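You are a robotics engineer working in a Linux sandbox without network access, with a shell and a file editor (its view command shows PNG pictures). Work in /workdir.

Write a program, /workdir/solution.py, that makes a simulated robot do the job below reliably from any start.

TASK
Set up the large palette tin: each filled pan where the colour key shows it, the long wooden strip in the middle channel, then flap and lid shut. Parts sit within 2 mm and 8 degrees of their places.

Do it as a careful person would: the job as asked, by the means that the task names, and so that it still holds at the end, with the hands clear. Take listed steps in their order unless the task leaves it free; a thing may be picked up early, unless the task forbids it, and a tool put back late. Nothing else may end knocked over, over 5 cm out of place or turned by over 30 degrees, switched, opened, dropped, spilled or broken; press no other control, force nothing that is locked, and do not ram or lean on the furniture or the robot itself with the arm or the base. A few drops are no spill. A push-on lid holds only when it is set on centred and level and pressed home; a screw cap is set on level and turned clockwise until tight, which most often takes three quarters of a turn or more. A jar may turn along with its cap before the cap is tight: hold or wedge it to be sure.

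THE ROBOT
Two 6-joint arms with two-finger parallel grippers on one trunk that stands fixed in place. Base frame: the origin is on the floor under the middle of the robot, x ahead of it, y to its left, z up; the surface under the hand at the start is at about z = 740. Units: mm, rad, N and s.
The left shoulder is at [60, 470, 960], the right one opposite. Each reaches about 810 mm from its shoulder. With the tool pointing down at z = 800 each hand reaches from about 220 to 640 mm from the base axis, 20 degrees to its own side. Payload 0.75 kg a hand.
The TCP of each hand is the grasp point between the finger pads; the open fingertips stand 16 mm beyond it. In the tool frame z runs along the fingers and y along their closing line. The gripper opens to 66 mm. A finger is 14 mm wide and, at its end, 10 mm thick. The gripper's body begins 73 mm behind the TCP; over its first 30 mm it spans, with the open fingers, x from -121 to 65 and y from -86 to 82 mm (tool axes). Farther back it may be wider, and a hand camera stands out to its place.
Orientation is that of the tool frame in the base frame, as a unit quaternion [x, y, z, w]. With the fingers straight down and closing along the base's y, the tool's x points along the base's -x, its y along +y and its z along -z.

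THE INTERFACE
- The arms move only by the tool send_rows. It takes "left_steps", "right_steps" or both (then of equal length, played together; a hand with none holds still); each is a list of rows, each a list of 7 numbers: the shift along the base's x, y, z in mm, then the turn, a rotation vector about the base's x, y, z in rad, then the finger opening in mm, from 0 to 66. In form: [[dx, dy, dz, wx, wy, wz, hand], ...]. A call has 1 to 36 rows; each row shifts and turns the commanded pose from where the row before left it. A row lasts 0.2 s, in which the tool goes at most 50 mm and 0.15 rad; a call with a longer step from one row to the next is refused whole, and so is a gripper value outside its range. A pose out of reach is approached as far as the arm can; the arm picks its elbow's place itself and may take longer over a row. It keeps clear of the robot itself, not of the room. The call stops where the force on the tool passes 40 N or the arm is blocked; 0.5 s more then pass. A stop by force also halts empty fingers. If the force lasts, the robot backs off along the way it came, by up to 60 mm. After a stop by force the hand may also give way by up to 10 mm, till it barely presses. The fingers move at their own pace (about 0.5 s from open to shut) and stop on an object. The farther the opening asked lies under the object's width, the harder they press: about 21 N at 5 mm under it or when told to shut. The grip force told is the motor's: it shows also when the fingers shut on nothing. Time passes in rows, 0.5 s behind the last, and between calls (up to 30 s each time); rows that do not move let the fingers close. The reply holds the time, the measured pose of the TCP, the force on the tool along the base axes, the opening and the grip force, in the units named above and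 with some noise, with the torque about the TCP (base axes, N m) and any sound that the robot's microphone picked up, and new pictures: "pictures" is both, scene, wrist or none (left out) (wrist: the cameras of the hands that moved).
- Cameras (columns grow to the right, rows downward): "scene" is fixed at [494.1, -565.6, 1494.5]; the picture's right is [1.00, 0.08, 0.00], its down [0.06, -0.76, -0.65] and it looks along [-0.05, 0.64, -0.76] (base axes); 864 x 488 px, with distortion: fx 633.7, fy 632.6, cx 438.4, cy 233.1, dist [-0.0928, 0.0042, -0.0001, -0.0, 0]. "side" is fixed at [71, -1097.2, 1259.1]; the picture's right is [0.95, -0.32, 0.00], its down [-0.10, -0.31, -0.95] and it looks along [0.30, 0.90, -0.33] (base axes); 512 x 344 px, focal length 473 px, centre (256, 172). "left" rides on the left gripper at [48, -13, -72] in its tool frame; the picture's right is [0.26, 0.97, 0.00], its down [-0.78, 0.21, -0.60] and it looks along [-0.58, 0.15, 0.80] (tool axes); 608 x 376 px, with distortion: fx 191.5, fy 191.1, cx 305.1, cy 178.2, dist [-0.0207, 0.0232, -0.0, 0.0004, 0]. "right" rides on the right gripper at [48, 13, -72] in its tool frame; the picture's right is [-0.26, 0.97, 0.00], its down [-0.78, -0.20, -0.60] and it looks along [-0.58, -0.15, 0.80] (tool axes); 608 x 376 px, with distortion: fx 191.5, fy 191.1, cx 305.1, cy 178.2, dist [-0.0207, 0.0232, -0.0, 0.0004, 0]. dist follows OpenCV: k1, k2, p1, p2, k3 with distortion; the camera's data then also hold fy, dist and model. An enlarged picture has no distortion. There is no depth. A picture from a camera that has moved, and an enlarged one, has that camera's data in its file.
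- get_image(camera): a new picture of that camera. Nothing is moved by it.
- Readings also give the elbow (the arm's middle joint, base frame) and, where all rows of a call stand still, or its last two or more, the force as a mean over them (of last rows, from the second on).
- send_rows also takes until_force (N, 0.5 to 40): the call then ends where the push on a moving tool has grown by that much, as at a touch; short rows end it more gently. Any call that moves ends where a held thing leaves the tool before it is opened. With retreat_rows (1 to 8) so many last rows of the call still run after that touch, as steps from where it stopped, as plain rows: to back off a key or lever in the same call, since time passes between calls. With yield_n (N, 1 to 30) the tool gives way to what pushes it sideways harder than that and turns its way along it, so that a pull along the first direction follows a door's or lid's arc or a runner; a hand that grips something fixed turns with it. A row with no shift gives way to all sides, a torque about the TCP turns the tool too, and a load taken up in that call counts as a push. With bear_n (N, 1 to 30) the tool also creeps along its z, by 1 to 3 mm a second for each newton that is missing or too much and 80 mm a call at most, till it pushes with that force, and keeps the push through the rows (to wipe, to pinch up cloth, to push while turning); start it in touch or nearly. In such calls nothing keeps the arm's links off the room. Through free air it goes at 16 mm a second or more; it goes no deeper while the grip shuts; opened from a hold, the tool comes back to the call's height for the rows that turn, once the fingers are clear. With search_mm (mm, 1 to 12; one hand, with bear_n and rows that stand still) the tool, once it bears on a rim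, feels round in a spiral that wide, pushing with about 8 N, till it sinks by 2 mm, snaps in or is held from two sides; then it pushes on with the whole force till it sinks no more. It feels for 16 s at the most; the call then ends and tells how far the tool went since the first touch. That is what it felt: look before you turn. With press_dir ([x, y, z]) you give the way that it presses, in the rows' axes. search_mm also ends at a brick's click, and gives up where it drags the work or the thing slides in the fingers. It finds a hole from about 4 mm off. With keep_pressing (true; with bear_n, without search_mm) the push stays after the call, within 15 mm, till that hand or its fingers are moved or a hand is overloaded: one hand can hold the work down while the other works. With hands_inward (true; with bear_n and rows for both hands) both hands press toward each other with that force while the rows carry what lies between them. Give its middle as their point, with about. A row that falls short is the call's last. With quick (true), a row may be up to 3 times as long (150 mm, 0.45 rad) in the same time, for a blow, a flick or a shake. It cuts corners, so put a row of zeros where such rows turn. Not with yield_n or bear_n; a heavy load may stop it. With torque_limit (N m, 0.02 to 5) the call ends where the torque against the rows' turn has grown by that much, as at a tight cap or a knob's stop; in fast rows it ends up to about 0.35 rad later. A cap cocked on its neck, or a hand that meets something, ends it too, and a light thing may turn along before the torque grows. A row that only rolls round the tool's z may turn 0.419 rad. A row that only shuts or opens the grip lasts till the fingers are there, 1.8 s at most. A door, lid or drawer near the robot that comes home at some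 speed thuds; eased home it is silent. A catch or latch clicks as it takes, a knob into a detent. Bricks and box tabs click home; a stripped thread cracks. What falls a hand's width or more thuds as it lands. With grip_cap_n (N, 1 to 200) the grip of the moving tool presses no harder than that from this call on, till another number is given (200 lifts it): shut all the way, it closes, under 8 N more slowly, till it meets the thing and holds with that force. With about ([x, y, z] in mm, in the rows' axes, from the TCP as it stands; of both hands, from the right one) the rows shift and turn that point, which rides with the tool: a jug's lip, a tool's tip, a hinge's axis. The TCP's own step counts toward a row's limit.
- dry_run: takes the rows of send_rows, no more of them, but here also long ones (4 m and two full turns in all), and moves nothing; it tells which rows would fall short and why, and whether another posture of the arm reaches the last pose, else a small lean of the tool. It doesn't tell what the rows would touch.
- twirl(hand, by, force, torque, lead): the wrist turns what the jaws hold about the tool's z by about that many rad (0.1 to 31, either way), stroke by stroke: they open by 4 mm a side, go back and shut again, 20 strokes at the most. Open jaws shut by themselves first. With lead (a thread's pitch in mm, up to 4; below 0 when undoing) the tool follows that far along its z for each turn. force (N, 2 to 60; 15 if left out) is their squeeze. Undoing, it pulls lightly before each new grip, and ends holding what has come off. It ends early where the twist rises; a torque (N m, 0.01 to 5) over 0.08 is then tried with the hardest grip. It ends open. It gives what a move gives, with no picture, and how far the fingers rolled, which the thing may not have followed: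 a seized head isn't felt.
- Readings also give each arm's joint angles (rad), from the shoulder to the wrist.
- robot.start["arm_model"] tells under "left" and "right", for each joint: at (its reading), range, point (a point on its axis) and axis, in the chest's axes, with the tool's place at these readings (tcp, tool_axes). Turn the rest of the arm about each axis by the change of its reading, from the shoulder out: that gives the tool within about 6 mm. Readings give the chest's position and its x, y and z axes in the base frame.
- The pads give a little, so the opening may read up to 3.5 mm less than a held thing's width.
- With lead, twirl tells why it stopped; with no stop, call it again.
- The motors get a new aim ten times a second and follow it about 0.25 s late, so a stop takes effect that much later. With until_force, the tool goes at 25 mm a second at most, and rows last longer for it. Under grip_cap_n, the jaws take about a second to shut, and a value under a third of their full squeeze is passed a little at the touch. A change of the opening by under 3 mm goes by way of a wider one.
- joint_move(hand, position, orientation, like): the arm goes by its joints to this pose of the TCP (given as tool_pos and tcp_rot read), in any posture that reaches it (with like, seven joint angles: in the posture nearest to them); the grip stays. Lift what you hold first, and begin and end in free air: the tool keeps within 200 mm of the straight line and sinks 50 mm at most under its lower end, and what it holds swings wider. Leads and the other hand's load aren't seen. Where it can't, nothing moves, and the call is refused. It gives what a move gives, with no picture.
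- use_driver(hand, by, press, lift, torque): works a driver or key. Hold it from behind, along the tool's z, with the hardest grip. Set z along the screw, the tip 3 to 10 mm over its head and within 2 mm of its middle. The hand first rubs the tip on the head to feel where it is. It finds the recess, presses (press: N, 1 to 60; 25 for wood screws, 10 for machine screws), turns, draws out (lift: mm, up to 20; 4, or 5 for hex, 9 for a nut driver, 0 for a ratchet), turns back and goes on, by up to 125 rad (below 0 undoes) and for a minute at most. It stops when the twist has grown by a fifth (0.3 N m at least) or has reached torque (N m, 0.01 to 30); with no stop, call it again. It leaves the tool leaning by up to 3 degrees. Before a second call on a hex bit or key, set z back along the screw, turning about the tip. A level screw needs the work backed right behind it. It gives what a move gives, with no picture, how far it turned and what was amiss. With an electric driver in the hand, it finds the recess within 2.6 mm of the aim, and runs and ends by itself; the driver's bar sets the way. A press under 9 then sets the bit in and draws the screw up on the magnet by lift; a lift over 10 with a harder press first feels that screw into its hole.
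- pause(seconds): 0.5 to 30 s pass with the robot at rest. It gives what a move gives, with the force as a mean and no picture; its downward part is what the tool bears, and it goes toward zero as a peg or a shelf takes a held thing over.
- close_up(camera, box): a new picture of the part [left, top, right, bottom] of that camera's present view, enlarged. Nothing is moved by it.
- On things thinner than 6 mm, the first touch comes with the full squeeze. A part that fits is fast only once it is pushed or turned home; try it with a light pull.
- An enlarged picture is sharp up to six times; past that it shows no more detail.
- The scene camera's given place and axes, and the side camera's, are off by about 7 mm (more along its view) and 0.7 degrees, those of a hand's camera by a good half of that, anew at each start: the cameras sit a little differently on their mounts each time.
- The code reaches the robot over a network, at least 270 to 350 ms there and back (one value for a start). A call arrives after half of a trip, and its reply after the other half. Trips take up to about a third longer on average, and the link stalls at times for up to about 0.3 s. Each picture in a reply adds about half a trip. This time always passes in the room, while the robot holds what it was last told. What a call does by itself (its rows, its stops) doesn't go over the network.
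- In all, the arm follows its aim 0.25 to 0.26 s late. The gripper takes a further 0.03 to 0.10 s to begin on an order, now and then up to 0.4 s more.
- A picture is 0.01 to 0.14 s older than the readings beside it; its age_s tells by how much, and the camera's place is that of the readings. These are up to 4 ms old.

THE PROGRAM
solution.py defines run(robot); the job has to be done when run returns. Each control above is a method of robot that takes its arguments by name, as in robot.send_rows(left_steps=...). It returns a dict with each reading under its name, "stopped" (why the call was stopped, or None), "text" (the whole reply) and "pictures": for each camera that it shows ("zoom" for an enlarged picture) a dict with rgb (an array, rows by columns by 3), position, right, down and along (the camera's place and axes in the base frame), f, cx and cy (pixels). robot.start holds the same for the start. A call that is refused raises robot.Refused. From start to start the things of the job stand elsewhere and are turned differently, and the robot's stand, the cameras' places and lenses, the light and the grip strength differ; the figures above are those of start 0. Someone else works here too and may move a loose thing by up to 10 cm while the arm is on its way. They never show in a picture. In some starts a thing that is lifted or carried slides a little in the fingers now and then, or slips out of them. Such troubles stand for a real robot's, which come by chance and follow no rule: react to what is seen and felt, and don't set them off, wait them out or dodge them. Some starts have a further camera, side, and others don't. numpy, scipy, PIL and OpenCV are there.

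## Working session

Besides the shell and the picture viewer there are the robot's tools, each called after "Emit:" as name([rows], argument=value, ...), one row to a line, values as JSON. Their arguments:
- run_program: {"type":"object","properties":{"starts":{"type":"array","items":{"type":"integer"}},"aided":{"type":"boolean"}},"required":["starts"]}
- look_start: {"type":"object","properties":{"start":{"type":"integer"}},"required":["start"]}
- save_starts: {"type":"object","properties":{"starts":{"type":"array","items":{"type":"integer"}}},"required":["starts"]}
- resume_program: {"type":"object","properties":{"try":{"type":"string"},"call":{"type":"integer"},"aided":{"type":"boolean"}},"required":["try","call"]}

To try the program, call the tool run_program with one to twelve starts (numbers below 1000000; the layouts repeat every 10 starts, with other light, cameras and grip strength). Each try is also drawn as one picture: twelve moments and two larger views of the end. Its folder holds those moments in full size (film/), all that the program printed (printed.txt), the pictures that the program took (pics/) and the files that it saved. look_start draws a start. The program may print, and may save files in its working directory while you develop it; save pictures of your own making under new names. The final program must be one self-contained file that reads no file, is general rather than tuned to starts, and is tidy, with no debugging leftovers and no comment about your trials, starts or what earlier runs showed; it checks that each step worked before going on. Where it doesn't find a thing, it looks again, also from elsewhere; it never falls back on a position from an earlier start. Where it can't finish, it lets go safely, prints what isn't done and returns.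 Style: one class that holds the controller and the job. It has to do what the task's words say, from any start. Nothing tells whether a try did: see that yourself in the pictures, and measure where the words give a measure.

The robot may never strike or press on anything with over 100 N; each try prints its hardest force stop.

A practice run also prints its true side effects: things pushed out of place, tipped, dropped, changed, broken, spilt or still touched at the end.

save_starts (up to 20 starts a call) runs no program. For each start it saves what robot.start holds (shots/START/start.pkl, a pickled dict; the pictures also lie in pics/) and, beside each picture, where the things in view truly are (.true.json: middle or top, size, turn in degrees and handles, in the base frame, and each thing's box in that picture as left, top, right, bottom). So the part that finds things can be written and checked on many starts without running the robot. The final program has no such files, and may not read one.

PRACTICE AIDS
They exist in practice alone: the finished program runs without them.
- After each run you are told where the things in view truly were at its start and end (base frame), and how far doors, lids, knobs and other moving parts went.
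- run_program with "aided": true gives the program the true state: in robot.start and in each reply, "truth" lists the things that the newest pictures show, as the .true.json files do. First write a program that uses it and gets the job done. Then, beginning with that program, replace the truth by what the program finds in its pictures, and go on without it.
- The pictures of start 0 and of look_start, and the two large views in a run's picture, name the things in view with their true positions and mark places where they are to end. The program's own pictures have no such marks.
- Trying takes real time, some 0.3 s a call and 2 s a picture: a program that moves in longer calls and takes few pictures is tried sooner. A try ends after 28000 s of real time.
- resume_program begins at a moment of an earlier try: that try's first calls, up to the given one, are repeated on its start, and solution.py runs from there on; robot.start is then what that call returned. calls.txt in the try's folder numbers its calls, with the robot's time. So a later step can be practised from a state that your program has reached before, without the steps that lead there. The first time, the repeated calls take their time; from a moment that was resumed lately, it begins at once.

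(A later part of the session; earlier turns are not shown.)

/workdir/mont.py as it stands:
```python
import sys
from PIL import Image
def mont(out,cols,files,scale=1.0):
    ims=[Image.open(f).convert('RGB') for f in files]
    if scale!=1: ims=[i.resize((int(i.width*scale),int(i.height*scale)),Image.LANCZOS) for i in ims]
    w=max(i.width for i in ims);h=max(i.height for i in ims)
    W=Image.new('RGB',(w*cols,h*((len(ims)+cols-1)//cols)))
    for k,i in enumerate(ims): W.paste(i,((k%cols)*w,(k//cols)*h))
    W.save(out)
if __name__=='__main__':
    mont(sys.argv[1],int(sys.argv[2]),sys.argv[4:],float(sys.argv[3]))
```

```bash
cd /workdir && ls runs/003_start0 runs/003_start0/pics | tr '\n' ' '; head -32 runs/003_start0/printed.txt; cd runs/003_start0/pics;  python3 ../../../mont.py ../../../my/a.png 3 1 $(ls *_zoom.png *_left.png | grep -v 000_ | head -15)
```

```text
runs/003_start0: calls.txt film film.png log.pkl pics printed.txt solution.py  runs/003_start0/pics: 000_left.json 000_left.png 000_right.json 000_right.png 000_scene.json 000_scene.png 000_side.json 000_side.png 005_zoom.json 005_zoom.png 007_zoom.json 007_zoom.png 010_zoom.json 010_zoom.png 012_zoom.json 012_zoom.png 015_zoom.json 015_zoom.png 018_zoom.json 018_zoom.png 020_zoom.json 020_zoom.png 023_zoom.json 023_zoom.png 024_zoom.json 024_zoom.png 025_zoom.json 025_zoom.png 026_zoom.json 026_zoom.png 027_zoom.json 027_zoom.png 081_left.json 081_left.png 083_zoom.json 083_zoom.png 085_zoom.json 085_zoom.png 1.9 left cmd [ 330.  260. 1034.] err [ 0. -1.  1.] [-0.1  0.3  0.1] F [6.3, -5.7, 2.5] None
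5.5 right cmd [434. -51. 860.] err [-6.  -2.3 -4.1] [-0.3  0.5  0. ] F [-10.7, -9.9, 0.5] None
7.0 right cmd [440. -51. 860.] err [-6.5 -2.  -3.9] [-0.3  0.5  0. ] F [-9.8, -10.2, 0.0] None
9.4 right cmd [450. -51. 810.] err [-6.3 -0.8 -0.8] [0.  0.1 0. ] F [-2.4, -0.6, 3.3] None
11.3 right cmd [440. -51. 830.] err [-4.3 -2.4 -7. ] [-0.4 -3.2  0.3] F [-8.1, -8.1, 1.5] None
14.4 right cmd [460. -51. 800.] err [ -3.3  -7.9 -18.5] [-0.8 -2.   0.2] F [8.4, 9.1, -4.6] None
19.0 right cmd [434. -30. 830.] err [-6.7 -4.  -7.5] [2.8 1.9 0.3] F [-6.5, -7.9, 0.8] None
26.2 right cmd [434. -70. 830.] err [ -6.9  -4.6 -10.6] [-5.4  0.1  0.9] F [-4.9, -4.5, -1.4] None
28.8 right cmd [434. -90. 800.] err [-1.9 -7.4 -5.5] [-4.6 -0.1  0. ] F [-9.3, -11.6, 2.2] None
33.5 right cmd [450. -51. 810.] err [-10.7  -6.5 -20.7] [-1.1 -1.9  0.3] F [-2.2, -1.5, -3.1] None
37.4 right cmd [451. -51. 810.] err [-10.3  -6.2 -19.5] [-1.  -1.9  0.3] F [-1.7, -0.3, -3.2] None
38.5 right cmd [452. -51. 810.] err [ -9.5  -4.4 -15.6] [-0.7 -2.3  0.3] F [-5.2, -5.4, -0.9] None
39.6 right cmd [453. -51. 810.] err [ -8.6  -4.6 -14.2] [-0.5 -2.4  0.3] F [-6.3, -6.5, -0.9] None
40.6 right cmd [454. -51. 810.] err [ -9.   -4.2 -12.8] [-0.5 -2.5  0.3] F [-6.9, -5.4, -0.3] None
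41.7 right cmd [455. -51. 810.] err [ -8.6  -3.9 -10.8] [-0.3 -2.6  0.2] F [-7.4, -7.6, 0.5] None
42.8 right cmd [456. -51. 810.] err [-8.4 -2.5 -8. ] [-0.2 -2.7  0.3] F [-9.0, -10.0, 1.7] None
43.9 right cmd [455. -51. 810.] err [-7.2 -2.5 -8. ] [-0.2 -2.9  0.3] F [-6.6, -7.3, 1.6] None
45.0 right cmd [454. -51. 810.] err [-5.3 -2.  -8.1] [ 0.  -2.9  0.3] F [2.8, 3.4, 0.8] None
46.1 right cmd [453. -51. 810.] err [-4.3 -2.1 -8.3] [ 0.  -2.9  0.3] F [3.4, 4.3, 1.5] None
47.2 right cmd [452. -51. 810.] err [ -4.8  -3.8 -11.9] [-0.2 -2.6  0.3] F [5.8, 6.3, 0.0] None
48.2 right cmd [451. -51. 810.] err [ -4.7  -4.7 -13.6] [-0.3 -2.6  0.2] F [5.9, 7.5, -0.8] None
49.3 right cmd [450. -51. 810.] err [ -3.8  -4.8 -13.7] [-0.5 -2.5  0.3] F [5.9, 6.9, -1.8] None
50.5 right cmd [450. -50. 810.] err [ -3.9  -5.8 -13.7] [-0.5 -2.5  0.3] F [5.9, 6.4, -0.5] None
51.6 right cmd [450. -49. 810.] err [ -4.   -6.8 -13.7] [-0.5 -2.5  0.3] F [2.9, 2.7, -1.3] None
52.7 right cmd [450. -48. 810.] err [ -4.5  -8.1 -13.7] [-0.5 -2.4  0.2] F [-2.0, -3.2, -1.0] None
53.7 right cmd [450. -47. 810.] err [ -4.5  -9.  -13.6] [-0.5 -2.4  0.1] F [-2.8, -4.2, 0.2] None
54.8 right cmd [450. -46. 810.] err [ -3.1  -8.8 -10.1] [-0.3 -2.6  0.1] F [-7.7, -8.3, 0.4] None
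55.9 right cmd [450. -45. 810.] err [-2.7 -9.2 -9.6] [-0.2 -2.6  0. ] F [-7.6, -9.2, 1.0] None
57.0 right cmd [450. -46. 810.] err [-2.9 -8.2 -9.5] [-0.3 -2.6  0. ] F [-7.2, -7.5, 2.0] None
58.1 right cmd [450. -47. 810.] err [-2.6 -6.6 -9.2] [-0.1 -2.6  0. ] F [-0.8, -1.0, 1.0] None
59.1 right cmd [450. -48. 810.] err [ -3.1  -6.  -11.3] [-0.1 -2.6  0.1] F [5.5, 6.0, 0.0] None
60.3 right cmd [450. -49. 810.] err [ -3.8  -5.8 -12.8] [-0.2 -2.6  0.1] F [5.4, 6.5, -1.0] None
```

View /workdir/my/a.png

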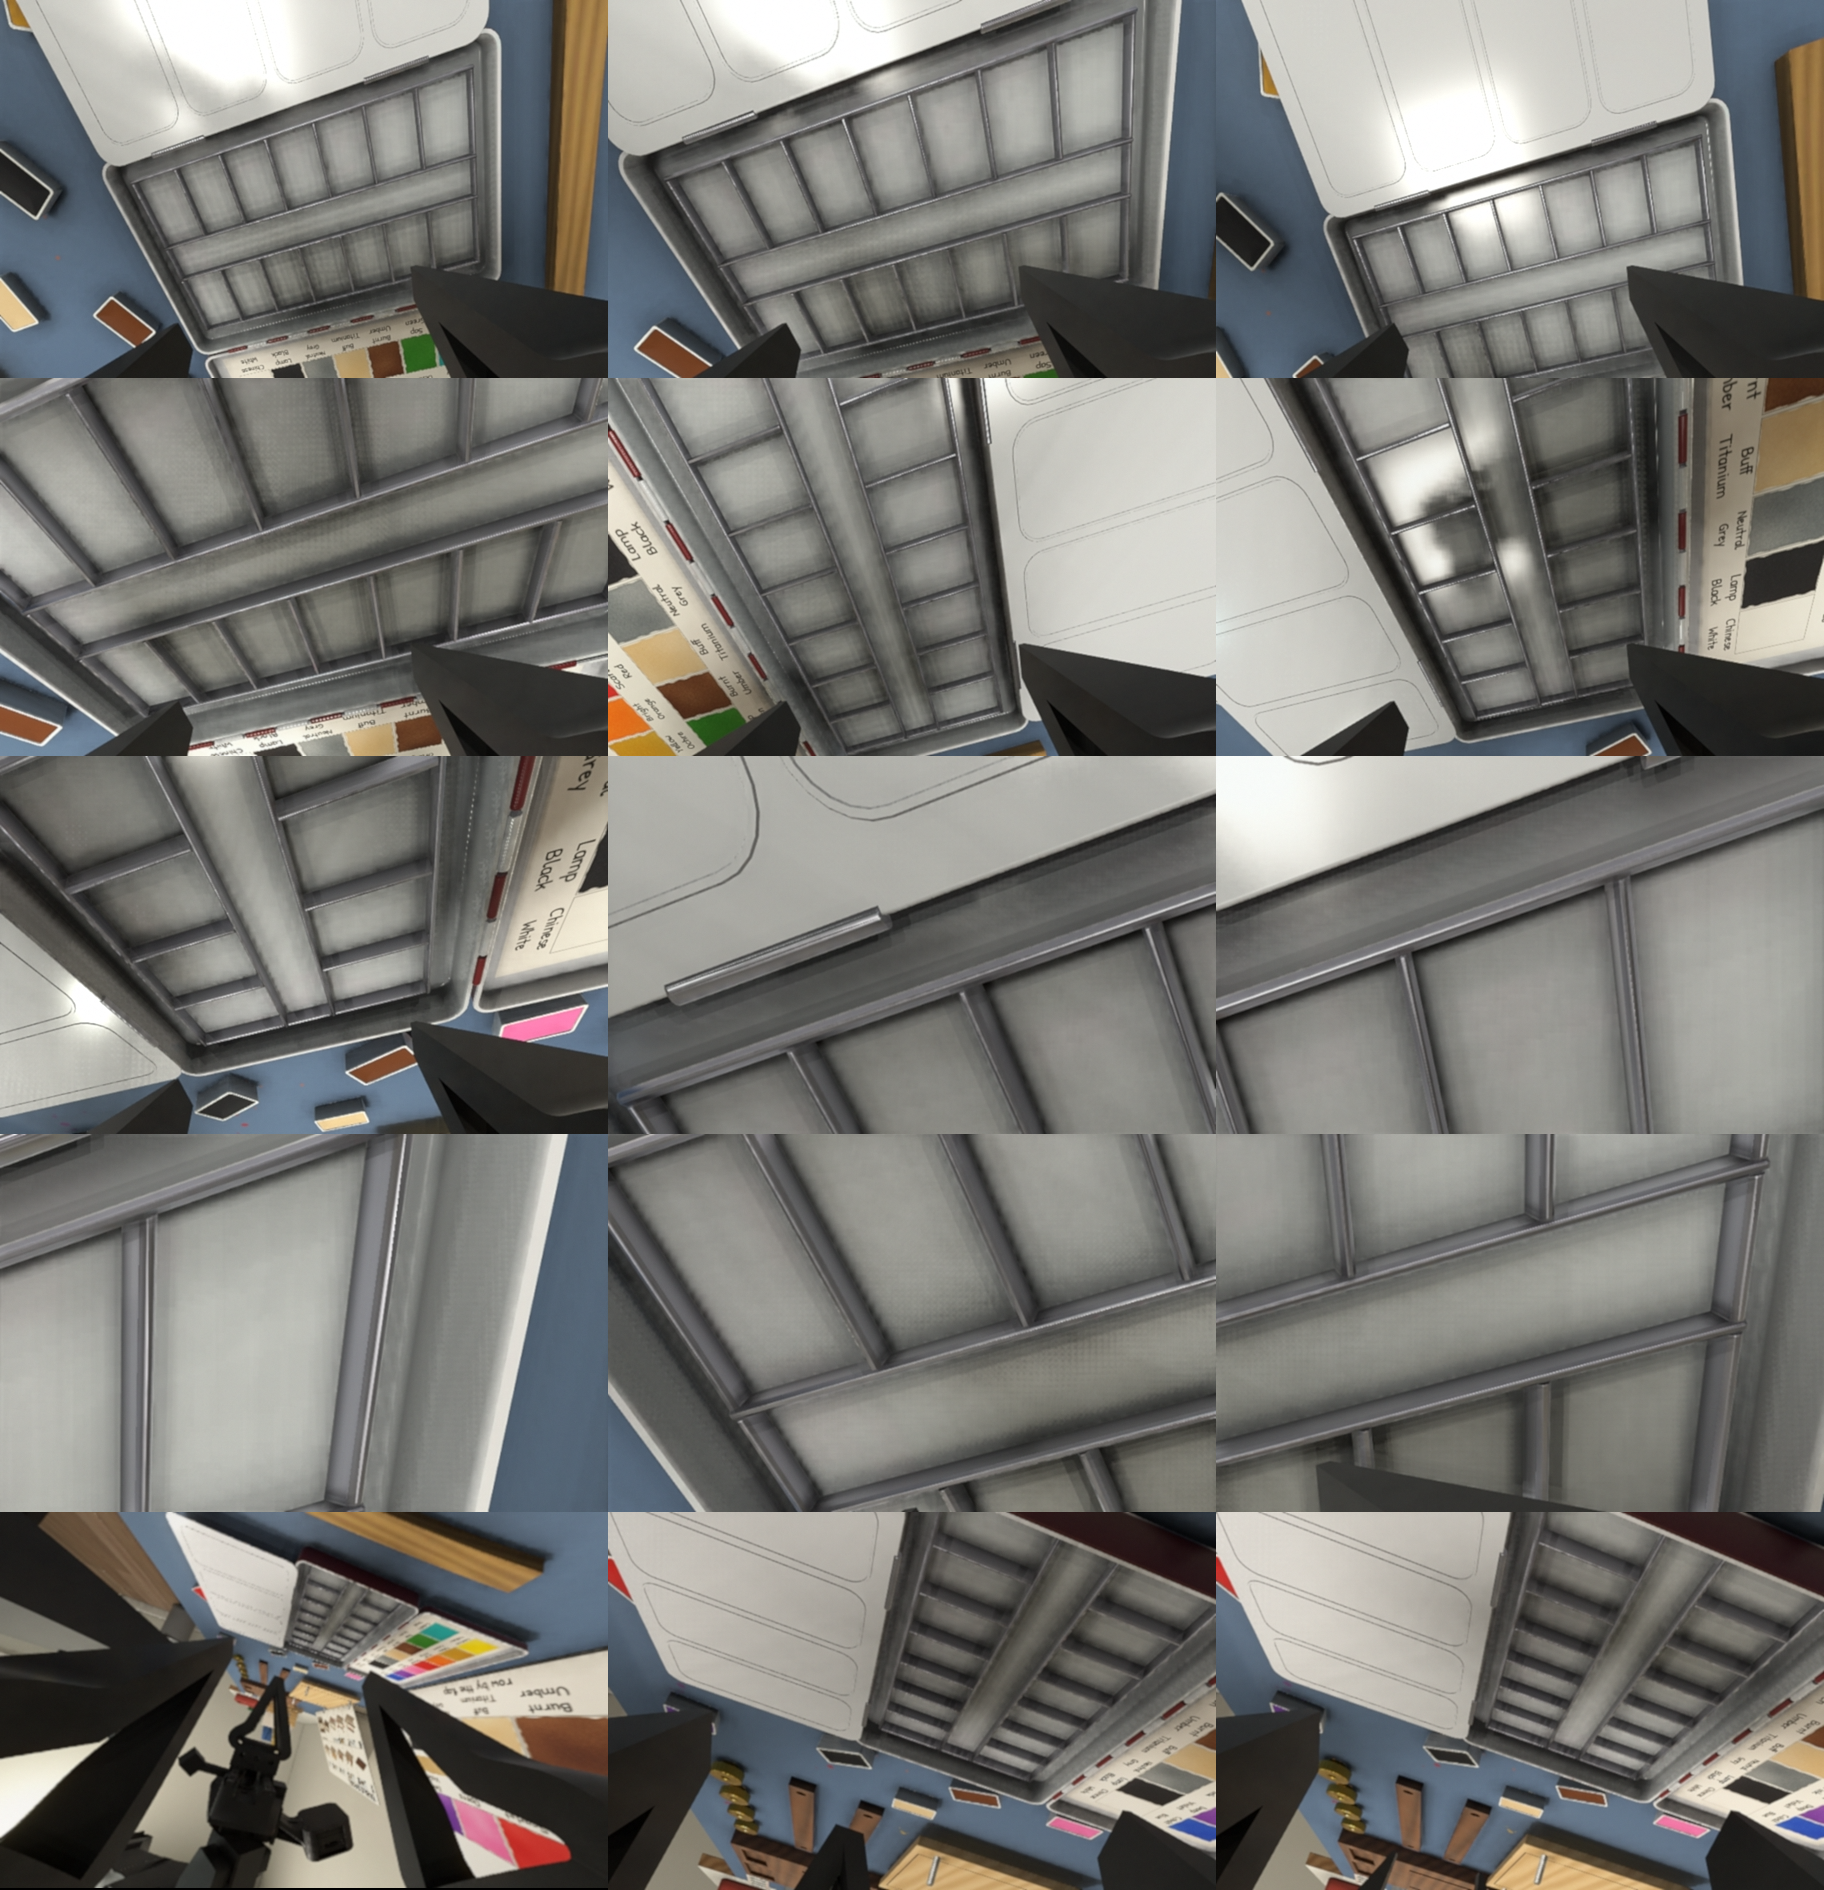

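```bash
cd /workdir && cat > kin.py <<'EOF'
import numpy as np
from scipy.spatial.transform import Rotation as Rot
class Arm:
    def __init__(s,start,h):
        m=start['arm_model'][h]; k=[0,1,3,4,5,6]; s.k=k
        c=np.array(start['chest position'],float)
        s.at=np.array(m['at'])[k]; s.pt=np.array(m['point'])[k]+c
        s.ax=np.array(m['axis'])[k]; s.ax/=np.linalg.norm(s.ax,axis=1)[:,None]
        s.tcp=np.array(m['tcp'])+c; s.R=Rot.from_matrix(np.array(m['tool_axes']).T).as_matrix()
    def fk(s,q):
        R=np.eye(3); t=np.zeros(3); A=[];P=[]
        for i in range(6):
            A.append(R@s.ax[i]);P.append(R@s.pt[i]+t)
            Ri=Rot.from_rotvec(s.ax[i]*(q[i]-s.at[i])).as_matrix()
            t=t+R@(s.pt[i]-Ri@s.pt[i]); R=R@Ri
        p=R@s.tcp+t; A=np.array(A);P=np.array(P)
        return p,R@s.R,np.vstack([np.cross(A,p-P).T,A.T])
    def ik(s,p,R,q):
        q=np.array(q,float)
        for _ in range(20):
            p0,R0,J=s.fk(q)
            e=np.r_[p-p0,Rot.from_matrix(R@R0.T).as_rotvec()]
            q+=np.linalg.solve(J,e)
        return q
EOF
cat > an1.py <<'EOF'
import pickle,sys
from kin import *
np.set_printoptions(suppress=True,linewidth=200,precision=1,formatter={'float':lambda x:'%6.1f'%x})
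st=pickle.load(open('shots/0/start.pkl','rb')); A=Arm(st,'right')
L=pickle.load(open('runs/003_start0/log.pkl','rb'))
qp=None
for d in L:
    if d['tag']!='go': continue
    q=np.array(d['right_joint angles'])[A.k]
    p,R,J=A.fk(q)
    qm=A.ik(np.array(d['right_tool_pos']),Rot.from_quat(d['right_tcp_rot']).as_matrix(),q)
    qc=A.ik(d['cmd']['right'][0],Rot.from_quat(d['cmd']['right'][1]).as_matrix(),q)
    if qp is None: qp=qc;qmp=qm
    print('%5.1f'%d['time'],'fkerr',p-d['right_tool_pos'],'dqc',(qc-qp)*1e3,'dqm',(qm-qmp)*1e3,'err',(qm-qc)*1e3)
    qp=qc;qmp=qm
EOF
python3 an1.py
```

```text
  1.9 fkerr [   0.2   -0.3   -0.0] dqc [   0.0    0.0    0.0    0.0    0.0    0.0] dqm [   0.0    0.0    0.0    0.0    0.0    0.0] err [   0.3   -1.7    2.4   -0.5   -6.4    0.3]
  5.5 fkerr [   0.4   -0.2    0.0] dqc [ -27.0  771.1 -573.3   -2.9 -216.0  -23.2] dqm [ -22.7  758.0 -533.8   -0.4 -227.0  -19.3] err [   4.6  -14.8   42.0    2.1  -17.4    4.2]
  7.0 fkerr [  -0.1    0.1    0.1] dqc [  -7.9   21.0  -40.0   -0.0   19.0   -7.9] dqm [  -7.0   19.0  -36.7   -0.1   17.8   -6.9] err [   5.5  -16.8   45.2    2.0  -18.6    5.1]
  9.4 fkerr [   0.1   -0.5   -0.5] dqc [ -12.9   88.8   -2.0    0.0  -86.8  -13.0] dqm [ -11.8   83.1   -0.4   -0.4  -91.2  -11.9] err [   6.6  -22.5   46.9    1.5  -23.0    6.2]
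 11.3 fkerr [  -0.2    0.1    0.3] dqc [ -69.6 -257.0  504.6  194.5   20.0 -167.5] dqm [ -60.2  284.9 -583.2  200.6  511.7  -34.4] err [  16.1  519.5 -1040.9    7.6  468.6  139.3]
 14.4 fkerr [   0.2   -0.1   -0.3] dqc [ 149.6  128.0 -173.0 -533.7 -416.6  422.9] dqm [ 141.9 -389.4  942.8 -612.7 -958.4  349.5] err [   8.4    2.1   74.9  -71.4  -73.2   65.9]
 19.0 fkerr [   0.3   -0.0   -0.0] dqc [ -34.9  134.6 -410.4  338.0  470.0 -1780.8] dqm [ -58.8   83.2 -362.6  468.4  454.6 -1882.3] err [ -15.6  -49.3  122.7   59.0  -88.6  -35.5]
 26.2 fkerr [  -0.0   -0.2   -0.3] dqc [ -47.4 -146.7  283.6    1.1 -138.1 3094.0] dqm [  -5.2  -56.8  122.7 -121.9   19.9 3157.5] err [  26.6   40.7  -38.1  -64.1   69.3   28.0]
 28.8 fkerr [   0.1   -0.5   -0.3] dqc [  73.8  339.9 -502.2 -274.0  503.0   65.3] dqm [  57.1  359.2 -541.8 -261.1  514.1   29.1] err [   9.9   60.0  -77.7  -51.1   80.4   -8.2]
 33.5 fkerr [  -0.3   -0.1   -0.3] dqc [ -71.6 -198.7  297.5  274.1 -438.4 -1633.9] dqm [ -61.6 -294.1  517.6  284.0 -633.3 -1597.8] err [  19.8  -35.4  142.4  -41.1 -114.6   27.8]
 37.4 fkerr [  -0.5    0.1   -0.4] dqc [  -1.3    3.6   -7.1   -0.0    3.5   -1.3] dqm [  -2.0    1.9   -8.0    1.5    4.5   -2.7] err [  19.1  -37.2  141.5  -39.6 -113.6   26.4]
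 38.5 fkerr [   0.0   -0.9   -0.8] dqc [  -1.3    3.7   -7.2   -0.0    3.5   -1.3] dqm [  -0.1   -2.2   -9.4   -0.4    3.1   -0.2] err [  20.3  -43.0  139.3  -40.0 -114.0   27.5]
 39.6 fkerr [  -0.3   -0.6   -0.8] dqc [  -1.3    3.7   -7.3   -0.0    3.6   -1.3] dqm [  -3.2   -0.9   -3.1    1.3   -0.4   -3.7] err [  18.4  -47.6  143.6  -38.7 -118.1   25.0]
 40.6 fkerr [  -0.1   -0.2   -0.5] dqc [  -1.3    3.8   -7.4   -0.0    3.6   -1.3] dqm [   0.2   -0.1   -4.6   -1.5    3.4    0.6] err [  19.9  -51.5  146.4  -40.2 -118.3   26.9]
 41.7 fkerr [  -0.1   -0.1   -0.5] dqc [  -1.3    3.8   -7.5   -0.0    3.7   -1.3] dqm [  -1.4   -0.2   -6.6   -0.1    3.9    0.4] err [  19.7  -55.5  147.3  -40.3 -118.1   28.5]
 42.8 fkerr [  -0.4   -0.5   -1.0] dqc [  -1.3    3.9   -7.6   -0.0    3.7   -1.3] dqm [   0.1    1.8  -13.3    0.0    8.6   -2.3] err [  21.1  -57.6  141.6  -40.3 -113.2   27.5]
 43.9 fkerr [  -0.2   -0.1   -0.4] dqc [   1.3   -3.9    7.6    0.0   -3.7    1.3] dqm [   0.3   -0.6    1.2   -1.6   -2.0    0.8] err [  20.1  -54.3  135.3  -41.9 -111.4   27.1]
 45.0 fkerr [  -0.5    0.2   -0.3] dqc [   1.3   -3.8    7.5    0.0   -3.7    1.3] dqm [  -1.5    1.9   -3.4    2.9   -1.5   -2.4] err [  17.3  -48.6  124.3  -39.0 -109.2   23.4]
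 46.1 fkerr [  -0.9   -0.1   -0.7] dqc [   1.3   -3.8    7.4    0.0   -3.6    1.3] dqm [  -0.1   -0.1    0.8   -0.0   -0.8   -0.1] err [  15.9  -44.9  117.7  -39.0 -106.4   22.0]
 47.2 fkerr [   0.0    0.1    0.1] dqc [   1.3   -3.7    7.3    0.0   -3.6    1.3] dqm [  -0.1   -0.1   12.6    0.2   -6.9    0.1] err [  14.5  -41.2  123.0  -38.8 -109.6   20.9]
 48.2 fkerr [  -0.2   -0.3   -0.3] dqc [   1.3   -3.7    7.2    0.0   -3.5    1.3] dqm [   0.6   -1.9    9.6   -1.6   -6.2    3.4] err [  13.8  -39.4  125.4  -40.4 -112.3   23.0]
 49.3 fkerr [  -0.1   -0.2   -0.2] dqc [   1.3   -3.6    7.1    0.0   -3.5    1.3] dqm [  -0.0    2.0   -3.6    0.2    4.4   -2.2] err [  12.5  -33.8  114.6  -40.2 -104.4   19.5]
 50.5 fkerr [  -0.4   -0.6   -0.7] dqc [   1.2    3.9   -7.7    0.0    3.8    1.2] dqm [   0.1   -0.3    0.6   -0.0   -0.3    0.1] err [  11.4  -38.0  122.9  -40.2 -108.4   18.4]
 51.6 fkerr [  -0.3   -0.6   -0.7] dqc [   1.2    4.0   -7.8    0.0    3.8    1.2] dqm [   0.1   -0.3    0.6   -0.0   -0.3    0.1] err [  10.4  -42.2  131.2  -40.2 -112.5   17.4]
 52.7 fkerr [  -0.0   -0.6   -0.7] dqc [   1.2    4.0   -7.9    0.0    3.9    1.2] dqm [  -0.2   -1.3    2.5    1.6    0.2    1.3] err [   9.0  -47.5  141.6  -38.6 -116.2   17.5]
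 53.7 fkerr [  -0.5   -0.3   -0.8] dqc [   1.2    4.1   -8.0    0.0    3.9    1.2] dqm [   0.1    0.2   -0.8   -0.0    0.6    2.1] err [   7.9  -51.4  148.8  -38.7 -119.5   18.4]
 54.8 fkerr [  -0.7   -0.2   -0.9] dqc [   1.2    4.1   -8.1    0.0    4.0    1.2] dqm [   0.2   -0.6  -11.0   -1.6    7.4    0.3] err [   6.9  -56.1  145.9  -40.3 -116.1   17.6]
 55.9 fkerr [  -0.4   -0.1   -0.2] dqc [   1.2    4.2   -8.2    0.0    4.0    1.2] dqm [  -0.3    1.2   -4.2    1.4    1.5    1.2] err [   5.5  -59.0  149.9  -38.8 -118.7   17.6]
 57.0 fkerr [  -0.2   -0.1   -0.3] dqc [  -1.2   -4.2    8.2   -0.0   -4.0   -1.2] dqm [   0.7    0.6   -1.5   -1.4    2.4    1.1] err [   7.4  -54.2  140.2  -40.3 -112.2   19.9]
 58.1 fkerr [  -0.0   -0.2   -0.1] dqc [  -1.2   -4.1    8.1   -0.0   -4.0   -1.2] dqm [  -0.6   -0.2   -0.7    2.8   -2.1   -1.5] err [   7.9  -50.3  131.4  -37.4 -110.3   19.6]
 59.1 fkerr [   0.0   -0.2    0.0] dqc [  -1.2   -4.1    8.0   -0.0   -3.9   -1.2] dqm [   0.2    0.1    7.1   -0.1   -7.2   -1.6] err [   9.3  -46.1  130.6  -37.5 -113.7   19.2]
 60.3 fkerr [   0.1   -0.1   -0.2] dqc [  -1.2   -4.0    7.9   -0.0   -3.9   -1.2] dqm [   0.4   -1.3    7.8   -1.5   -5.0    1.1] err [  10.9  -43.4  130.5  -39.0 -114.8   21.5]
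 61.4 fkerr [  -0.0   -0.1   -0.3] dqc [  -1.2   -4.0    7.8   -0.0   -3.8   -1.2] dqm [   0.4    0.7   -0.6   -1.4    1.4    0.8] err [  12.5  -38.8  122.1  -40.4 -109.5   23.5]
 62.5 fkerr [   0.3   -0.2   -0.4] dqc [  -1.2   -3.9    7.7   -0.0   -3.8   -1.2] dqm [  -0.1   -1.4    6.2    1.5   -3.5   -0.4] err [  13.6  -36.3  120.7  -38.9 -109.3   24.3]
 63.5 fkerr [  -0.3   -0.4   -1.0] dqc [   0.0   -1.3   -0.9   -0.0    2.2    0.0] dqm [  -0.6    0.4    4.0    0.3    1.2   -0.6] err [  13.0  -34.6  125.6  -38.6 -110.3   23.7]
 64.7 fkerr [  -0.2   -0.3   -0.2] dqc [   0.0   -1.3   -0.9   -0.0    2.2    0.0] dqm [   0.0   -1.4    3.9   -0.0   -2.4    0.1] err [  13.0  -34.8  130.4  -38.6 -114.9   23.8]
 65.8 fkerr [  -0.2   -0.2   -0.2] dqc [   0.0   -1.3   -1.0   -0.0    2.2    0.0] dqm [  -0.3    1.2   -2.4    0.4    6.9   -0.5] err [  12.7  -32.3  129.0  -38.2 -110.3   23.2]
 66.9 fkerr [  -0.2   -0.2   -0.4] dqc [   0.0   -1.2   -1.0   -0.0    2.2    0.0] dqm [  -0.0   -0.3   -0.1    0.0    0.4   -0.0] err [  12.7  -31.4  129.9  -38.2 -112.1   23.2]
 67.9 fkerr [  -0.2   -0.2   -0.6] dqc [   0.0   -1.2   -1.0   -0.0    2.2    0.0] dqm [  -0.1   -0.6    0.5    0.2    2.9   -0.2] err [  12.6  -30.8  131.4  -38.0 -111.4   23.0]
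 69.0 fkerr [  -0.1   -0.1    0.3] dqc [   0.0   -1.2   -1.0   -0.0    2.2    0.0] dqm [   0.5   -1.5    2.3   -1.4    0.7    1.0] err [  13.2  -31.1  134.7  -39.5 -112.9   24.0]
 70.1 fkerr [  -0.2   -0.1    0.0] dqc [  -0.0    1.2    1.0    0.0   -2.2   -0.0] dqm [   0.0   -1.1    1.1   -0.2   -2.8    0.1] err [  13.2  -33.4  134.7  -39.6 -113.5   24.1]
 71.1 fkerr [  -0.2   -0.2   -0.2] dqc [  -0.0    1.2    1.0    0.0   -2.2   -0.0] dqm [   0.1    0.0   -0.8    0.0    0.7    0.1] err [  13.3  -34.6  133.0  -39.6 -110.5   24.2]
 72.2 fkerr [  -0.1   -0.2   -0.5] dqc [  -0.0    1.2    1.0    0.0   -2.2   -0.0] dqm [  -0.4   -0.2   -0.7    1.4   -0.6   -0.9] err [  12.9  -36.0  131.3  -38.2 -108.9   23.3]
 73.3 fkerr [  -0.3   -0.3   -0.3] dqc [  -0.0    1.3    1.0    0.0   -2.2   -0.0] dqm [   0.0   -0.3    1.3   -0.6   -9.5    0.4] err [  12.9  -37.5  131.7  -38.8 -116.2   23.7]
 74.4 fkerr [  -0.1   -0.1    0.2] dqc [  -0.0    1.3    0.9    0.0   -2.2   -0.0] dqm [  -0.5    0.4   -1.2    1.6    2.1   -1.1] err [  12.4  -38.4  129.6  -37.2 -111.9   22.6]
 75.4 fkerr [  -0.3   -0.3    0.1] dqc [  -0.0    1.3    0.9    0.0   -2.2   -0.0] dqm [  -0.0   -0.1   -0.1   -0.2   -2.6    0.1] err [  12.4  -39.8  128.6  -37.3 -112.4   22.7]
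 84.1 fkerr [   0.2   -0.2   -0.8] dqc [   0.0    0.0    0.0   -0.0   -0.0    0.0] dqm [   1.2   -2.3    2.5   -1.8   -4.3    1.8] err [  13.6  -42.1  131.1  -39.1 -116.7   24.6]
 85.1 fkerr [   0.2   -0.1   -0.8] dqc [   0.0    0.0    0.0    0.0    0.0    0.0] dqm [  -0.1   -0.3    0.6   -0.0   -0.3   -0.1] err [  13.4  -42.4  131.7  -39.1 -117.0   24.5]
 86.8 fkerr [   0.5    0.1    0.4] dqc [   0.0    0.0   -0.0   -0.0    0.0    0.0] dqm [   0.1   -0.3    0.6   -0.0   -0.3    0.1] err [  13.6  -42.7  132.3  -39.2 -117.3   24.6]
 88.6 fkerr [  -0.1   -0.5   -0.4] dqc [  67.9 -210.0  230.5    0.0  -20.5   67.8] dqm [  64.8 -182.7  194.7    0.5   -2.8   64.9] err [  10.5  -15.3   96.5  -38.7  -99.6   21.7]
 92.9 fkerr [  -0.9    0.4   -0.2] dqc [   0.0   -0.0    0.0   -0.0   -0.0    0.0] dqm [  -0.3   -2.6    1.7    0.0    0.9   -0.4] err [  10.2  -17.9   98.2  -38.7  -98.7   21.3]
 97.7 fkerr [  -0.2   -0.2   -0.3] dqc [   0.1    0.0   -0.1   -1.2    0.2 -1570.4] dqm [ -25.2   -9.3  -17.3   93.9   38.9 -1621.5] err [ -15.1  -27.3   80.9   56.4  -60.0  -29.7]
```

```bash
cd /workdir && python3 -c "
import pickle
L=pickle.load(open('runs/003_start0/log.pkl','rb'))
for d in L:
    if d['tag']=='go' and 11<d['time']<30: print([l for l in d['text'].split('\n') if not l.startswith(('left','chest','right_'))])
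"
cat > ov.py <<'EOF'
import json,cv2,numpy as np,sys
from PIL import Image
def load(f):
    c=json.load(open(f[:-4]+'.json')); c['rgb']=np.array(Image.open(f).convert('RGB')); return c
def grid(f,out,scale=2,step=50):
    im=cv2.imread(f); im=cv2.resize(im,None,fx=scale,fy=scale,interpolation=cv2.INTER_CUBIC)
    for x in range(0,im.shape[1]//scale,step):
        cv2.line(im,(int((x+.5)*scale),0),(int((x+.5)*scale),8),(0,255,255)); cv2.putText(im,str(x),(x*scale,20),0,.4,(0,255,255))
    for y in range(0,im.shape[0]//scale,step):
        cv2.line(im,(0,int((y+.5)*scale)),(8,int((y+.5)*scale)),(0,255,255)); cv2.putText(im,str(y),(10,y*scale+4),0,.4,(0,255,255))
    cv2.imwrite(out,im)
EOF
python3 -c "
from PIL import Image
Image.open('runs/003_start0/pics/007_zoom.png').resize((1216,756),Image.BICUBIC).save('my/a.png')"
```

```text
['time: 11.3', 'right hand out of reach, approached as far as the arm can: row 3 (row 3: joint 2 at its end (1 is at the shoulder); short by 3.0 mm and 0.052 rad)', "right joints allow a turn about the tool's z of: [2.269, -3.84]"]
['time: 14.4', "right joints allow a turn about the tool's z of: [1.92, -4.189]"]
['time: 19.0', "right joints allow a turn about the tool's z of: [3.665, -2.269]"]
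['time: 26.2', "right joints allow a turn about the tool's z of: [0.524, -5.411]"]
['time: 28.8', "right joints allow a turn about the tool's z of: [0.524, -5.411]"]
```

View /workdir/my/a.png

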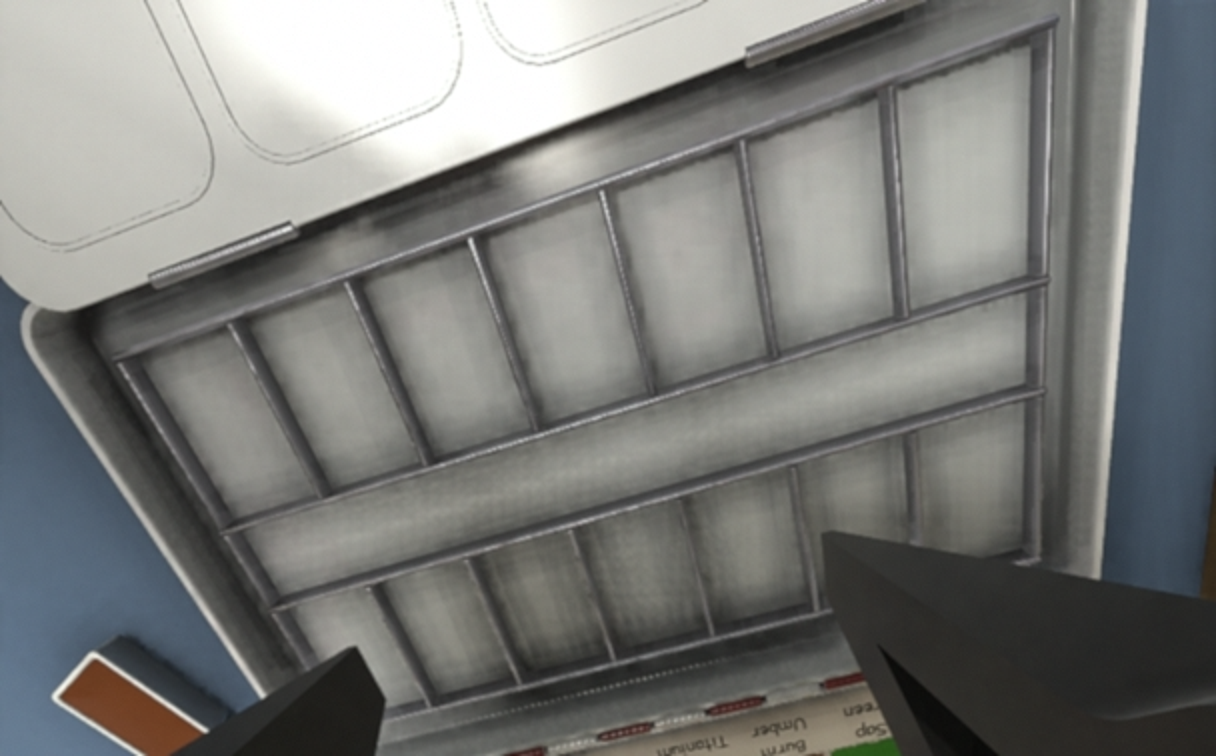

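```bash
cd /workdir && cat > fit0.py <<'EOF'
from ov import *
from scipy.optimize import least_squares
from scipy.spatial.transform import Rotation as Rot
np.set_printoptions(suppress=True,precision=2,linewidth=160)
c=load('runs/003_start0/pics/007_zoom.png'); print({k:v for k,v in c.items() if k!='rgb'})
A=[(121,362),(231,323),(347,282),(472,237),(602,190),(742,140),(891,87),(1053,22)]
B=[(228,531),(324,499),(428,466),(537,432),(653,396),(775,358),(905,318),(1046,279)]
C=[(276,609),(371,585),(469,555),(573,527),(683,497),(796,464),(915,430),(1042,391)]
D=[None,(432,707),(521,685),(614,660),(713,636),(819,611),None,(1037,561)]
R0=np.array([c['right'],c['down'],c['along']]); T=Rot.from_euler('z',1,degrees=True).as_matrix()
p0=T.T@(np.array(c['position'])-[434,-51,740]); R0=R0@T
def proj(x,P):
    R=R0@Rot.from_rotvec(x[3:6]).as_matrix().T
    Q=(P-(p0+x[:3]))@R.T
    return np.c_[c['f']*Q[:,0]/Q[:,2]+c['cx'],c['f']*Q[:,1]/Q[:,2]+c['cy']]
def res(x):
    P=[];U=[]
    for row,xx in zip((A,B,C,D),(-x[7],-x[6],x[6],x[7])):
        for i,u in enumerate(row):
            if u: P.append([xx,(i-3.5)*21.5,6]);U.append(np.array(u)/2-.25)
    return (proj(x,np.array(P))-np.array(U)).ravel()
r=least_squares(res,[0,0,0,0,0,0,9,41]); print(r.x,np.degrees(r.x[3:6]),np.std(r.fun), p0)
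x=r.x;R=R0@Rot.from_rotvec(x[3:6]).as_matrix().T
def back(u,z):
    d=R.T@np.array([(u[0]/2-.25-c['cx'])/c['f'],(u[1]/2-.25-c['cy'])/c['f'],1]); o=p0+x[:3]
    return o+d*(z-o[2])/d[2]
for z in (14,15,16,17):print(z,[back(u,z) for u in [(1147,10),(1102,560),(30,355),(258,695),(500,155)]])
for z in (0,1,2,3):print(z,[back(u,z) for u in [(1030,50),(1028,250),(150,380),(240,510)]])
EOF
python3 fit0.py
```

```text
{'position': [395.0, -39.0, 881.5], 'right': [0.2553, 0.9669, -0.0002], 'down': [0.7771, -0.2052, 0.5949], 'along': [0.5751, -0.152, -0.8038], 'f': 374.3, 'cx': 304.5, 'cy': 349.7, 'age_s': 0.015}
[-1.56  1.25  2.11 -0.    0.04 -0.01  9.25 40.61] [-0.23  2.06 -0.86] 0.8152026513549526 [-38.78  12.68 141.5 ]
14 [array([-38.7 ,  83.17,  14.  ]), array([39.9 , 82.89, 14.  ]), array([-45.83, -83.85,  14.  ]), array([ 23.01, -84.34,  14.  ]), array([-48.43,  -1.57,  14.  ])]
15 [array([-38.72,  82.63,  15.  ]), array([39.28, 82.36, 15.  ]), array([-45.79, -83.1 ,  15.  ]), array([ 22.52, -83.58,  15.  ]), array([-48.37,  -1.46,  15.  ])]
16 [array([-38.73,  82.1 ,  16.  ]), array([38.66, 81.83, 16.  ]), array([-45.75, -82.34,  16.  ]), array([ 22.04, -82.82,  16.  ]), array([-48.31,  -1.34,  16.  ])]
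17 [array([-38.74,  81.56,  17.  ]), array([38.05, 81.3 , 17.  ]), array([-45.7 , -81.59,  17.  ]), array([ 21.55, -82.07,  17.  ]), array([-48.25,  -1.22,  17.  ])]
0 [array([-38.75,  74.97,   0.  ]), array([-12.75,  75.08,   0.  ]), array([-36.7, -76.3,   0. ]), array([-10.64, -74.1 ,   0.  ])]
1 [array([-38.76,  74.54,   1.  ]), array([-12.94,  74.66,   1.  ]), array([-36.72, -75.67,   1.  ]), array([-10.85, -73.49,   1.  ])]
2 [array([-38.77,  74.12,   2.  ]), array([-13.13,  74.23,   2.  ]), array([-36.75, -75.04,   2.  ]), array([-11.05, -72.87,   2.  ])]
3 [array([-38.79,  73.69,   3.  ]), array([-13.33,  73.81,   3.  ]), array([-36.77, -74.41,   3.  ]), array([-11.26, -72.26,   3.  ])]
```

```bash
cd /workdir && cat > base.py <<'EOF'
import numpy as np, pickle
from scipy.spatial.transform import Rotation as Rot
DOWN=Rot.from_quat([0,1,0,0])
def Rz(a): return Rot.from_euler('z',a,degrees=True)
def Ry(a): return Rot.from_euler('y',a,degrees=True)
def Rx(a): return Rot.from_euler('x',a,degrees=True)
class C:
    def __init__(s,robot):
        s.r=robot; s.last=robot.start; s.log=[]
        s.cmd={h:[np.array(robot.start[h+'_tool_pos'],float),Rot.from_quat(robot.start[h+'_tcp_rot'])] for h in('left','right')}
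        s.g={'left':66,'right':66}
        s.arm={h:Arm(robot.start,h) for h in s.g}
    def q(s,h): return np.array(s.last[h+'_joint angles'])[[0,1,3,4,5,6]]
    def qc(s,h): return s.arm[h].ik(s.cmd[h][0],s.cmd[h][1].as_matrix(),s.q(h))
    def rec(s,tag,r):
        d={k:v for k,v in r.items() if k!='pictures'}
        d['pics']={c:{a:b for a,b in p.items() if a!='rgb'} for c,p in r.get('pictures',{}).items()}
        d['tag']=tag; d['cmd']={h:(c[0].copy(),c[1].as_quat()) for h,c in s.cmd.items()}
        d['qc']={h:s.qc(h) for h in s.g}
        s.log.append(d)
        if 'out of reach' in r['text']: print('OUT OF REACH',tag)
    def qrows(s,h,qs,tag='q',**k):
        rows=[]
        for q in qs:
            p,R,_=s.arm[h].fk(q); R=Rot.from_matrix(R)
            rows.append([*(p-s.cmd[h][0]),*(R*s.cmd[h][1].inv()).as_rotvec(),s.g[h]]); s.cmd[h]=[p,R]
        r=s.r.send_rows(**{h+'_steps':rows},**k); s.last=r; s.rec(tag,r); return r
    def go(s,h,p,R=None,g=None,v=25,hold=0,tag='go',**k):
        p0,R0=s.cmd[h]; R=R0 if R is None else R; p=np.array(p,float)
        if g is not None: s.g[h]=g
        w=(R*R0.inv()).as_rotvec(); d=p-p0
        n=int(max(1,np.ceil(np.linalg.norm(d)/v),np.ceil(np.linalg.norm(w)/0.12)))
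        rows=[[*(d/n),*(w/n),s.g[h]]]*n+[[0]*6+[s.g[h]]]*hold
        r=s.r.send_rows(**{h+'_steps':rows},**k); s.last=r; s.cmd[h]=[p,R]
        s.rec(tag,r)
        e=(Rot.from_quat(r[h+'_tcp_rot'])*R.inv()).as_rotvec()
        print(round(r['time'],1),h,'cmd',p.round(1),'err',(np.array(r[h+'_tool_pos'])-p).round(1),np.degrees(e).round(1),'F',r[h+'_ft_force'],r['stopped'])
        return r
    def zoom(s,c,box):
        r=s.r.close_up(camera=c,box=box); s.rec('zoom',r); return r
    def save(s): pickle.dump(s.log,open('log.pkl','wb'))
EOF
cat > e.py <<'EOF'
def run(robot):
    c=C(robot); h='right'
    c.go('left',[330,260,1034])
    c.go(h,[400,-120,850],Rz(45)*Ry(-15)*DOWN,hold=2)
    q=c.qc(h)
    for st,n in ((.002,25),(-.002,40),(.004,15)):
        for i in range(n):
            q=q+st*np.array([.6,1,1,2,1,2]); c.qrows(h,[q],'stair')
    # slow ramps
    for st in (-.002,.002,-.004,.004,-.008,.008):
        for rep in range(2):
            qs=[q+st*(i+1)*np.array([.6,1,1,2,1,2]) for i in range(int(round(.04/abs(st))))]; q=qs[-1]
            c.qrows(h,qs,'ramp%g'%st)
        for i in range(2):
            r=robot.pause(seconds=2); c.last=r; c.rec('pause',r)
    # dither
    for rep in range(8):
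        q=q+np.random.RandomState(rep).normal(0,.008,6)
        amp=np.array([.02,.035,.035,.08,.03,.06])
        n=12 if rep<4 else 24
        qs=[q+amp*(1-i/n)*(-1)**(i//(1 if rep%2 else 2)) for i in range(n)]+[q]
        c.qrows(h,qs,'dither%d_%d'%(n,rep%2))
    c.save()
EOF
cat kin.py base.py e.py > solution.py
```

```text
(no output)
```

Emit:
run_program(starts=[0])

```text
start 0: the program crashed; ended at 168 s after 107 calls; force stops 0; side effects: none; picture: runs/004_start0/film.png
truly, at the start (base frame, mm): large palette tin middle [434.0, -51.0, 748.0], turned -89.0 degrees; filled pan middle [250.0, 48.0, 745.0], turned 48.0 degrees; filled pan middle [331.0, -127.0, 745.0], turned 157.0 degrees; filled pan middle [441.0, 114.0, 745.0], turned -149.0 degrees; filled pan middle [284.0, -80.0, 745.0], turned 42.0 degrees; filled pan middle [522.0, -162.0, 745.0], turned -85.0 degrees; filled pan middle [285.0, -204.0, 745.0], turned 85.0 degrees; filled pan middle [269.0, 125.0, 745.0], turned -70.0 degrees; filled pan middle [323.0, 79.0, 745.0], turned -160.0 degrees; filled pan middle [460.0, -169.0, 745.0], turned -65.0 degrees; filled pan middle [433.0, -227.0, 745.0], turned 94.0 degrees; filled pan middle [580.0, -189.0, 745.0], turned 66.0 degrees; filled pan middle [380.0, -179.0, 745.0], turned -61.0 degrees; filled pan middle [563.0, 106.0, 745.0], turned 106.0 degrees; long wooden strip middle [444.0, 67.0, 745.0], turned 3.0 degrees; large tin flap middle [337.0, -54.0, 757.0], turned to 180.0 degrees (shut 0.0, open 180.0)
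truly, at the end (base frame, mm): large palette tin middle [434.0, -51.0, 748.0], turned -89.0 degrees; filled pan middle [250.0, 48.0, 745.0], turned 48.0 degrees; filled pan middle [331.0, -127.0, 745.0], turned 157.0 degrees; filled pan middle [441.0, 114.0, 745.0], turned -149.0 degrees; filled pan middle [284.0, -80.0, 745.0], turned 42.0 degrees; filled pan middle [522.0, -162.0, 745.0], turned -85.0 degrees; filled pan middle [285.0, -204.0, 745.0], turned 85.0 degrees; filled pan middle [269.0, 125.0, 745.0], turned -70.0 degrees; filled pan middle [323.0, 79.0, 745.0], turned -160.0 degrees; filled pan middle [460.0, -169.0, 745.0], turned -65.0 degrees; filled pan middle [433.0, -227.0, 745.0], turned 94.0 degrees; filled pan middle [580.0, -189.0, 745.0], turned 66.0 degrees; filled pan middle [380.0, -179.0, 745.0], turned -61.0 degrees; filled pan middle [563.0, 106.0, 745.0], turned 106.0 degrees; long wooden strip middle [444.0, 67.0, 745.0], turned 3.0 degrees; large tin flap middle [337.0, -54.0, 757.0], turned to 180.0 degrees (shut 0.0, open 180.0)
truly, parts that move: large tin flap turns from 0 (shut) to 180 (open) degrees: 180 at the start, 180 to 180 on the way, 180 at the end
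2.0 left cmd [ 330.  260. 1034.] err [ 0.4 -0.8  0.9] [0.1 0.5 0.2] F [6.4, -5.7, 2.5] None
5.3 right cmd [ 400. -120.  850.] err [-3.8 -0.9  1.4] [0.5 0.9 0.3] F [-2.1, -1.1, 2.2] None
Traceback (most recent call last):
  File "solution.py", line 87, in run
    c.qrows(h,qs,'dither%d_%d'%(n,rep%2))
    ~~~~~~~^^^^^^^^^^^^^^^^^^^^^^^^^^^^^^
  File "solution.py", line 51, in qrows
    r=s.r.send_rows(**{h+'_steps':rows},**k); s.last=r; s.rec(tag,r); return r
Refused: row 1 steps farther than a row can; nothing moved
```

```bash
cd /workdir && cat >> base.py <<'EOF'
def run(robot):
    c=C(robot)
    try: exp(c,robot)
    finally: c.save()
EOF
sed -i 's/def run(robot):/def exp(c,robot):/; s/c=C(robot); h=/h=/; s/amp=np.array(\[.02,.035,.035,.08,.03,.06\])/amp=np.array([.012,.022,-.022,.03,.02,-.03])/' e.py; cat kin.py base.py e.py > solution.py
```

```text
(no output)
```

Emit:
run_program(starts=[0])

```text
start 0: the program ran to its end; ended at 206 s after 114 calls; force stops 0; side effects: none; picture: runs/005_start0/film.png
truly, at the start (base frame, mm): large palette tin middle [434.0, -51.0, 748.0], turned -89.0 degrees; filled pan middle [250.0, 48.0, 745.0], turned 48.0 degrees; filled pan middle [331.0, -127.0, 745.0], turned 157.0 degrees; filled pan middle [441.0, 114.0, 745.0], turned -149.0 degrees; filled pan middle [284.0, -80.0, 745.0], turned 42.0 degrees; filled pan middle [522.0, -162.0, 745.0], turned -85.0 degrees; filled pan middle [285.0, -204.0, 745.0], turned 85.0 degrees; filled pan middle [269.0, 125.0, 745.0], turned -70.0 degrees; filled pan middle [323.0, 79.0, 745.0], turned -160.0 degrees; filled pan middle [460.0, -169.0, 745.0], turned -65.0 degrees; filled pan middle [433.0, -227.0, 745.0], turned 94.0 degrees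; filled pan middle [580.0, -189.0, 745.0], turned 66.0 degrees; filled pan middle [380.0, -179.0, 745.0], turned -61.0 degrees; filled pan middle [563.0, 106.0, 745.0], turned 106.0 degrees; long wooden strip middle [444.0, 67.0, 745.0], turned 3.0 degrees; large tin flap middle [337.0, -54.0, 757.0], turned to 180.0 degrees (shut 0.0, open 180.0)
truly, at the end (base frame, mm): large palette tin middle [407.0, -37.0, 748.0], turned -91.0 degrees; filled pan middle [250.0, 48.0, 745.0], turned 48.0 degrees; filled pan middle [331.0, -127.0, 745.0], turned 157.0 degrees; filled pan middle [441.0, 114.0, 745.0], turned -149.0 degrees; filled pan middle [284.0, -80.0, 745.0], turned 42.0 degrees; filled pan middle [522.0, -162.0, 745.0], turned -85.0 degrees; filled pan middle [285.0, -204.0, 745.0], turned 85.0 degrees; filled pan middle [269.0, 125.0, 745.0], turned -70.0 degrees; filled pan middle [323.0, 79.0, 745.0], turned -160.0 degrees; filled pan middle [460.0, -169.0, 745.0], turned -65.0 degrees; filled pan middle [433.0, -227.0, 745.0], turned 94.0 degrees; filled pan middle [580.0, -189.0, 745.0], turned 66.0 degrees; filled pan middle [380.0, -179.0, 745.0], turned -61.0 degrees; filled pan middle [563.0, 106.0, 745.0], turned 106.0 degrees; long wooden strip middle [444.0, 67.0, 745.0], turned 3.0 degrees; large tin flap middle [310.0, -35.0, 757.0], turned to 180.0 degrees (shut 0.0, open 180.0)
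truly, parts that move: large tin flap turns from 0 (shut) to 180 (open) degrees: 180 at the start, 180 to 180 on the way, 180 at the end; large tin lid turns from 0 (shut) to 180 (open) degrees: 180 at the start, 180 to 180 on the way, 180 at the end
2.0 left cmd [ 330.  260. 1034.] err [ 0.4 -0.8  0.9] [0.1 0.5 0.2] F [6.4, -5.7, 2.5] None
5.3 right cmd [ 400. -120.  850.] err [-2.4 -0.1  2.8] [0.7 0.4 0.1] F [0.3, 0.8, 2.7] None
```

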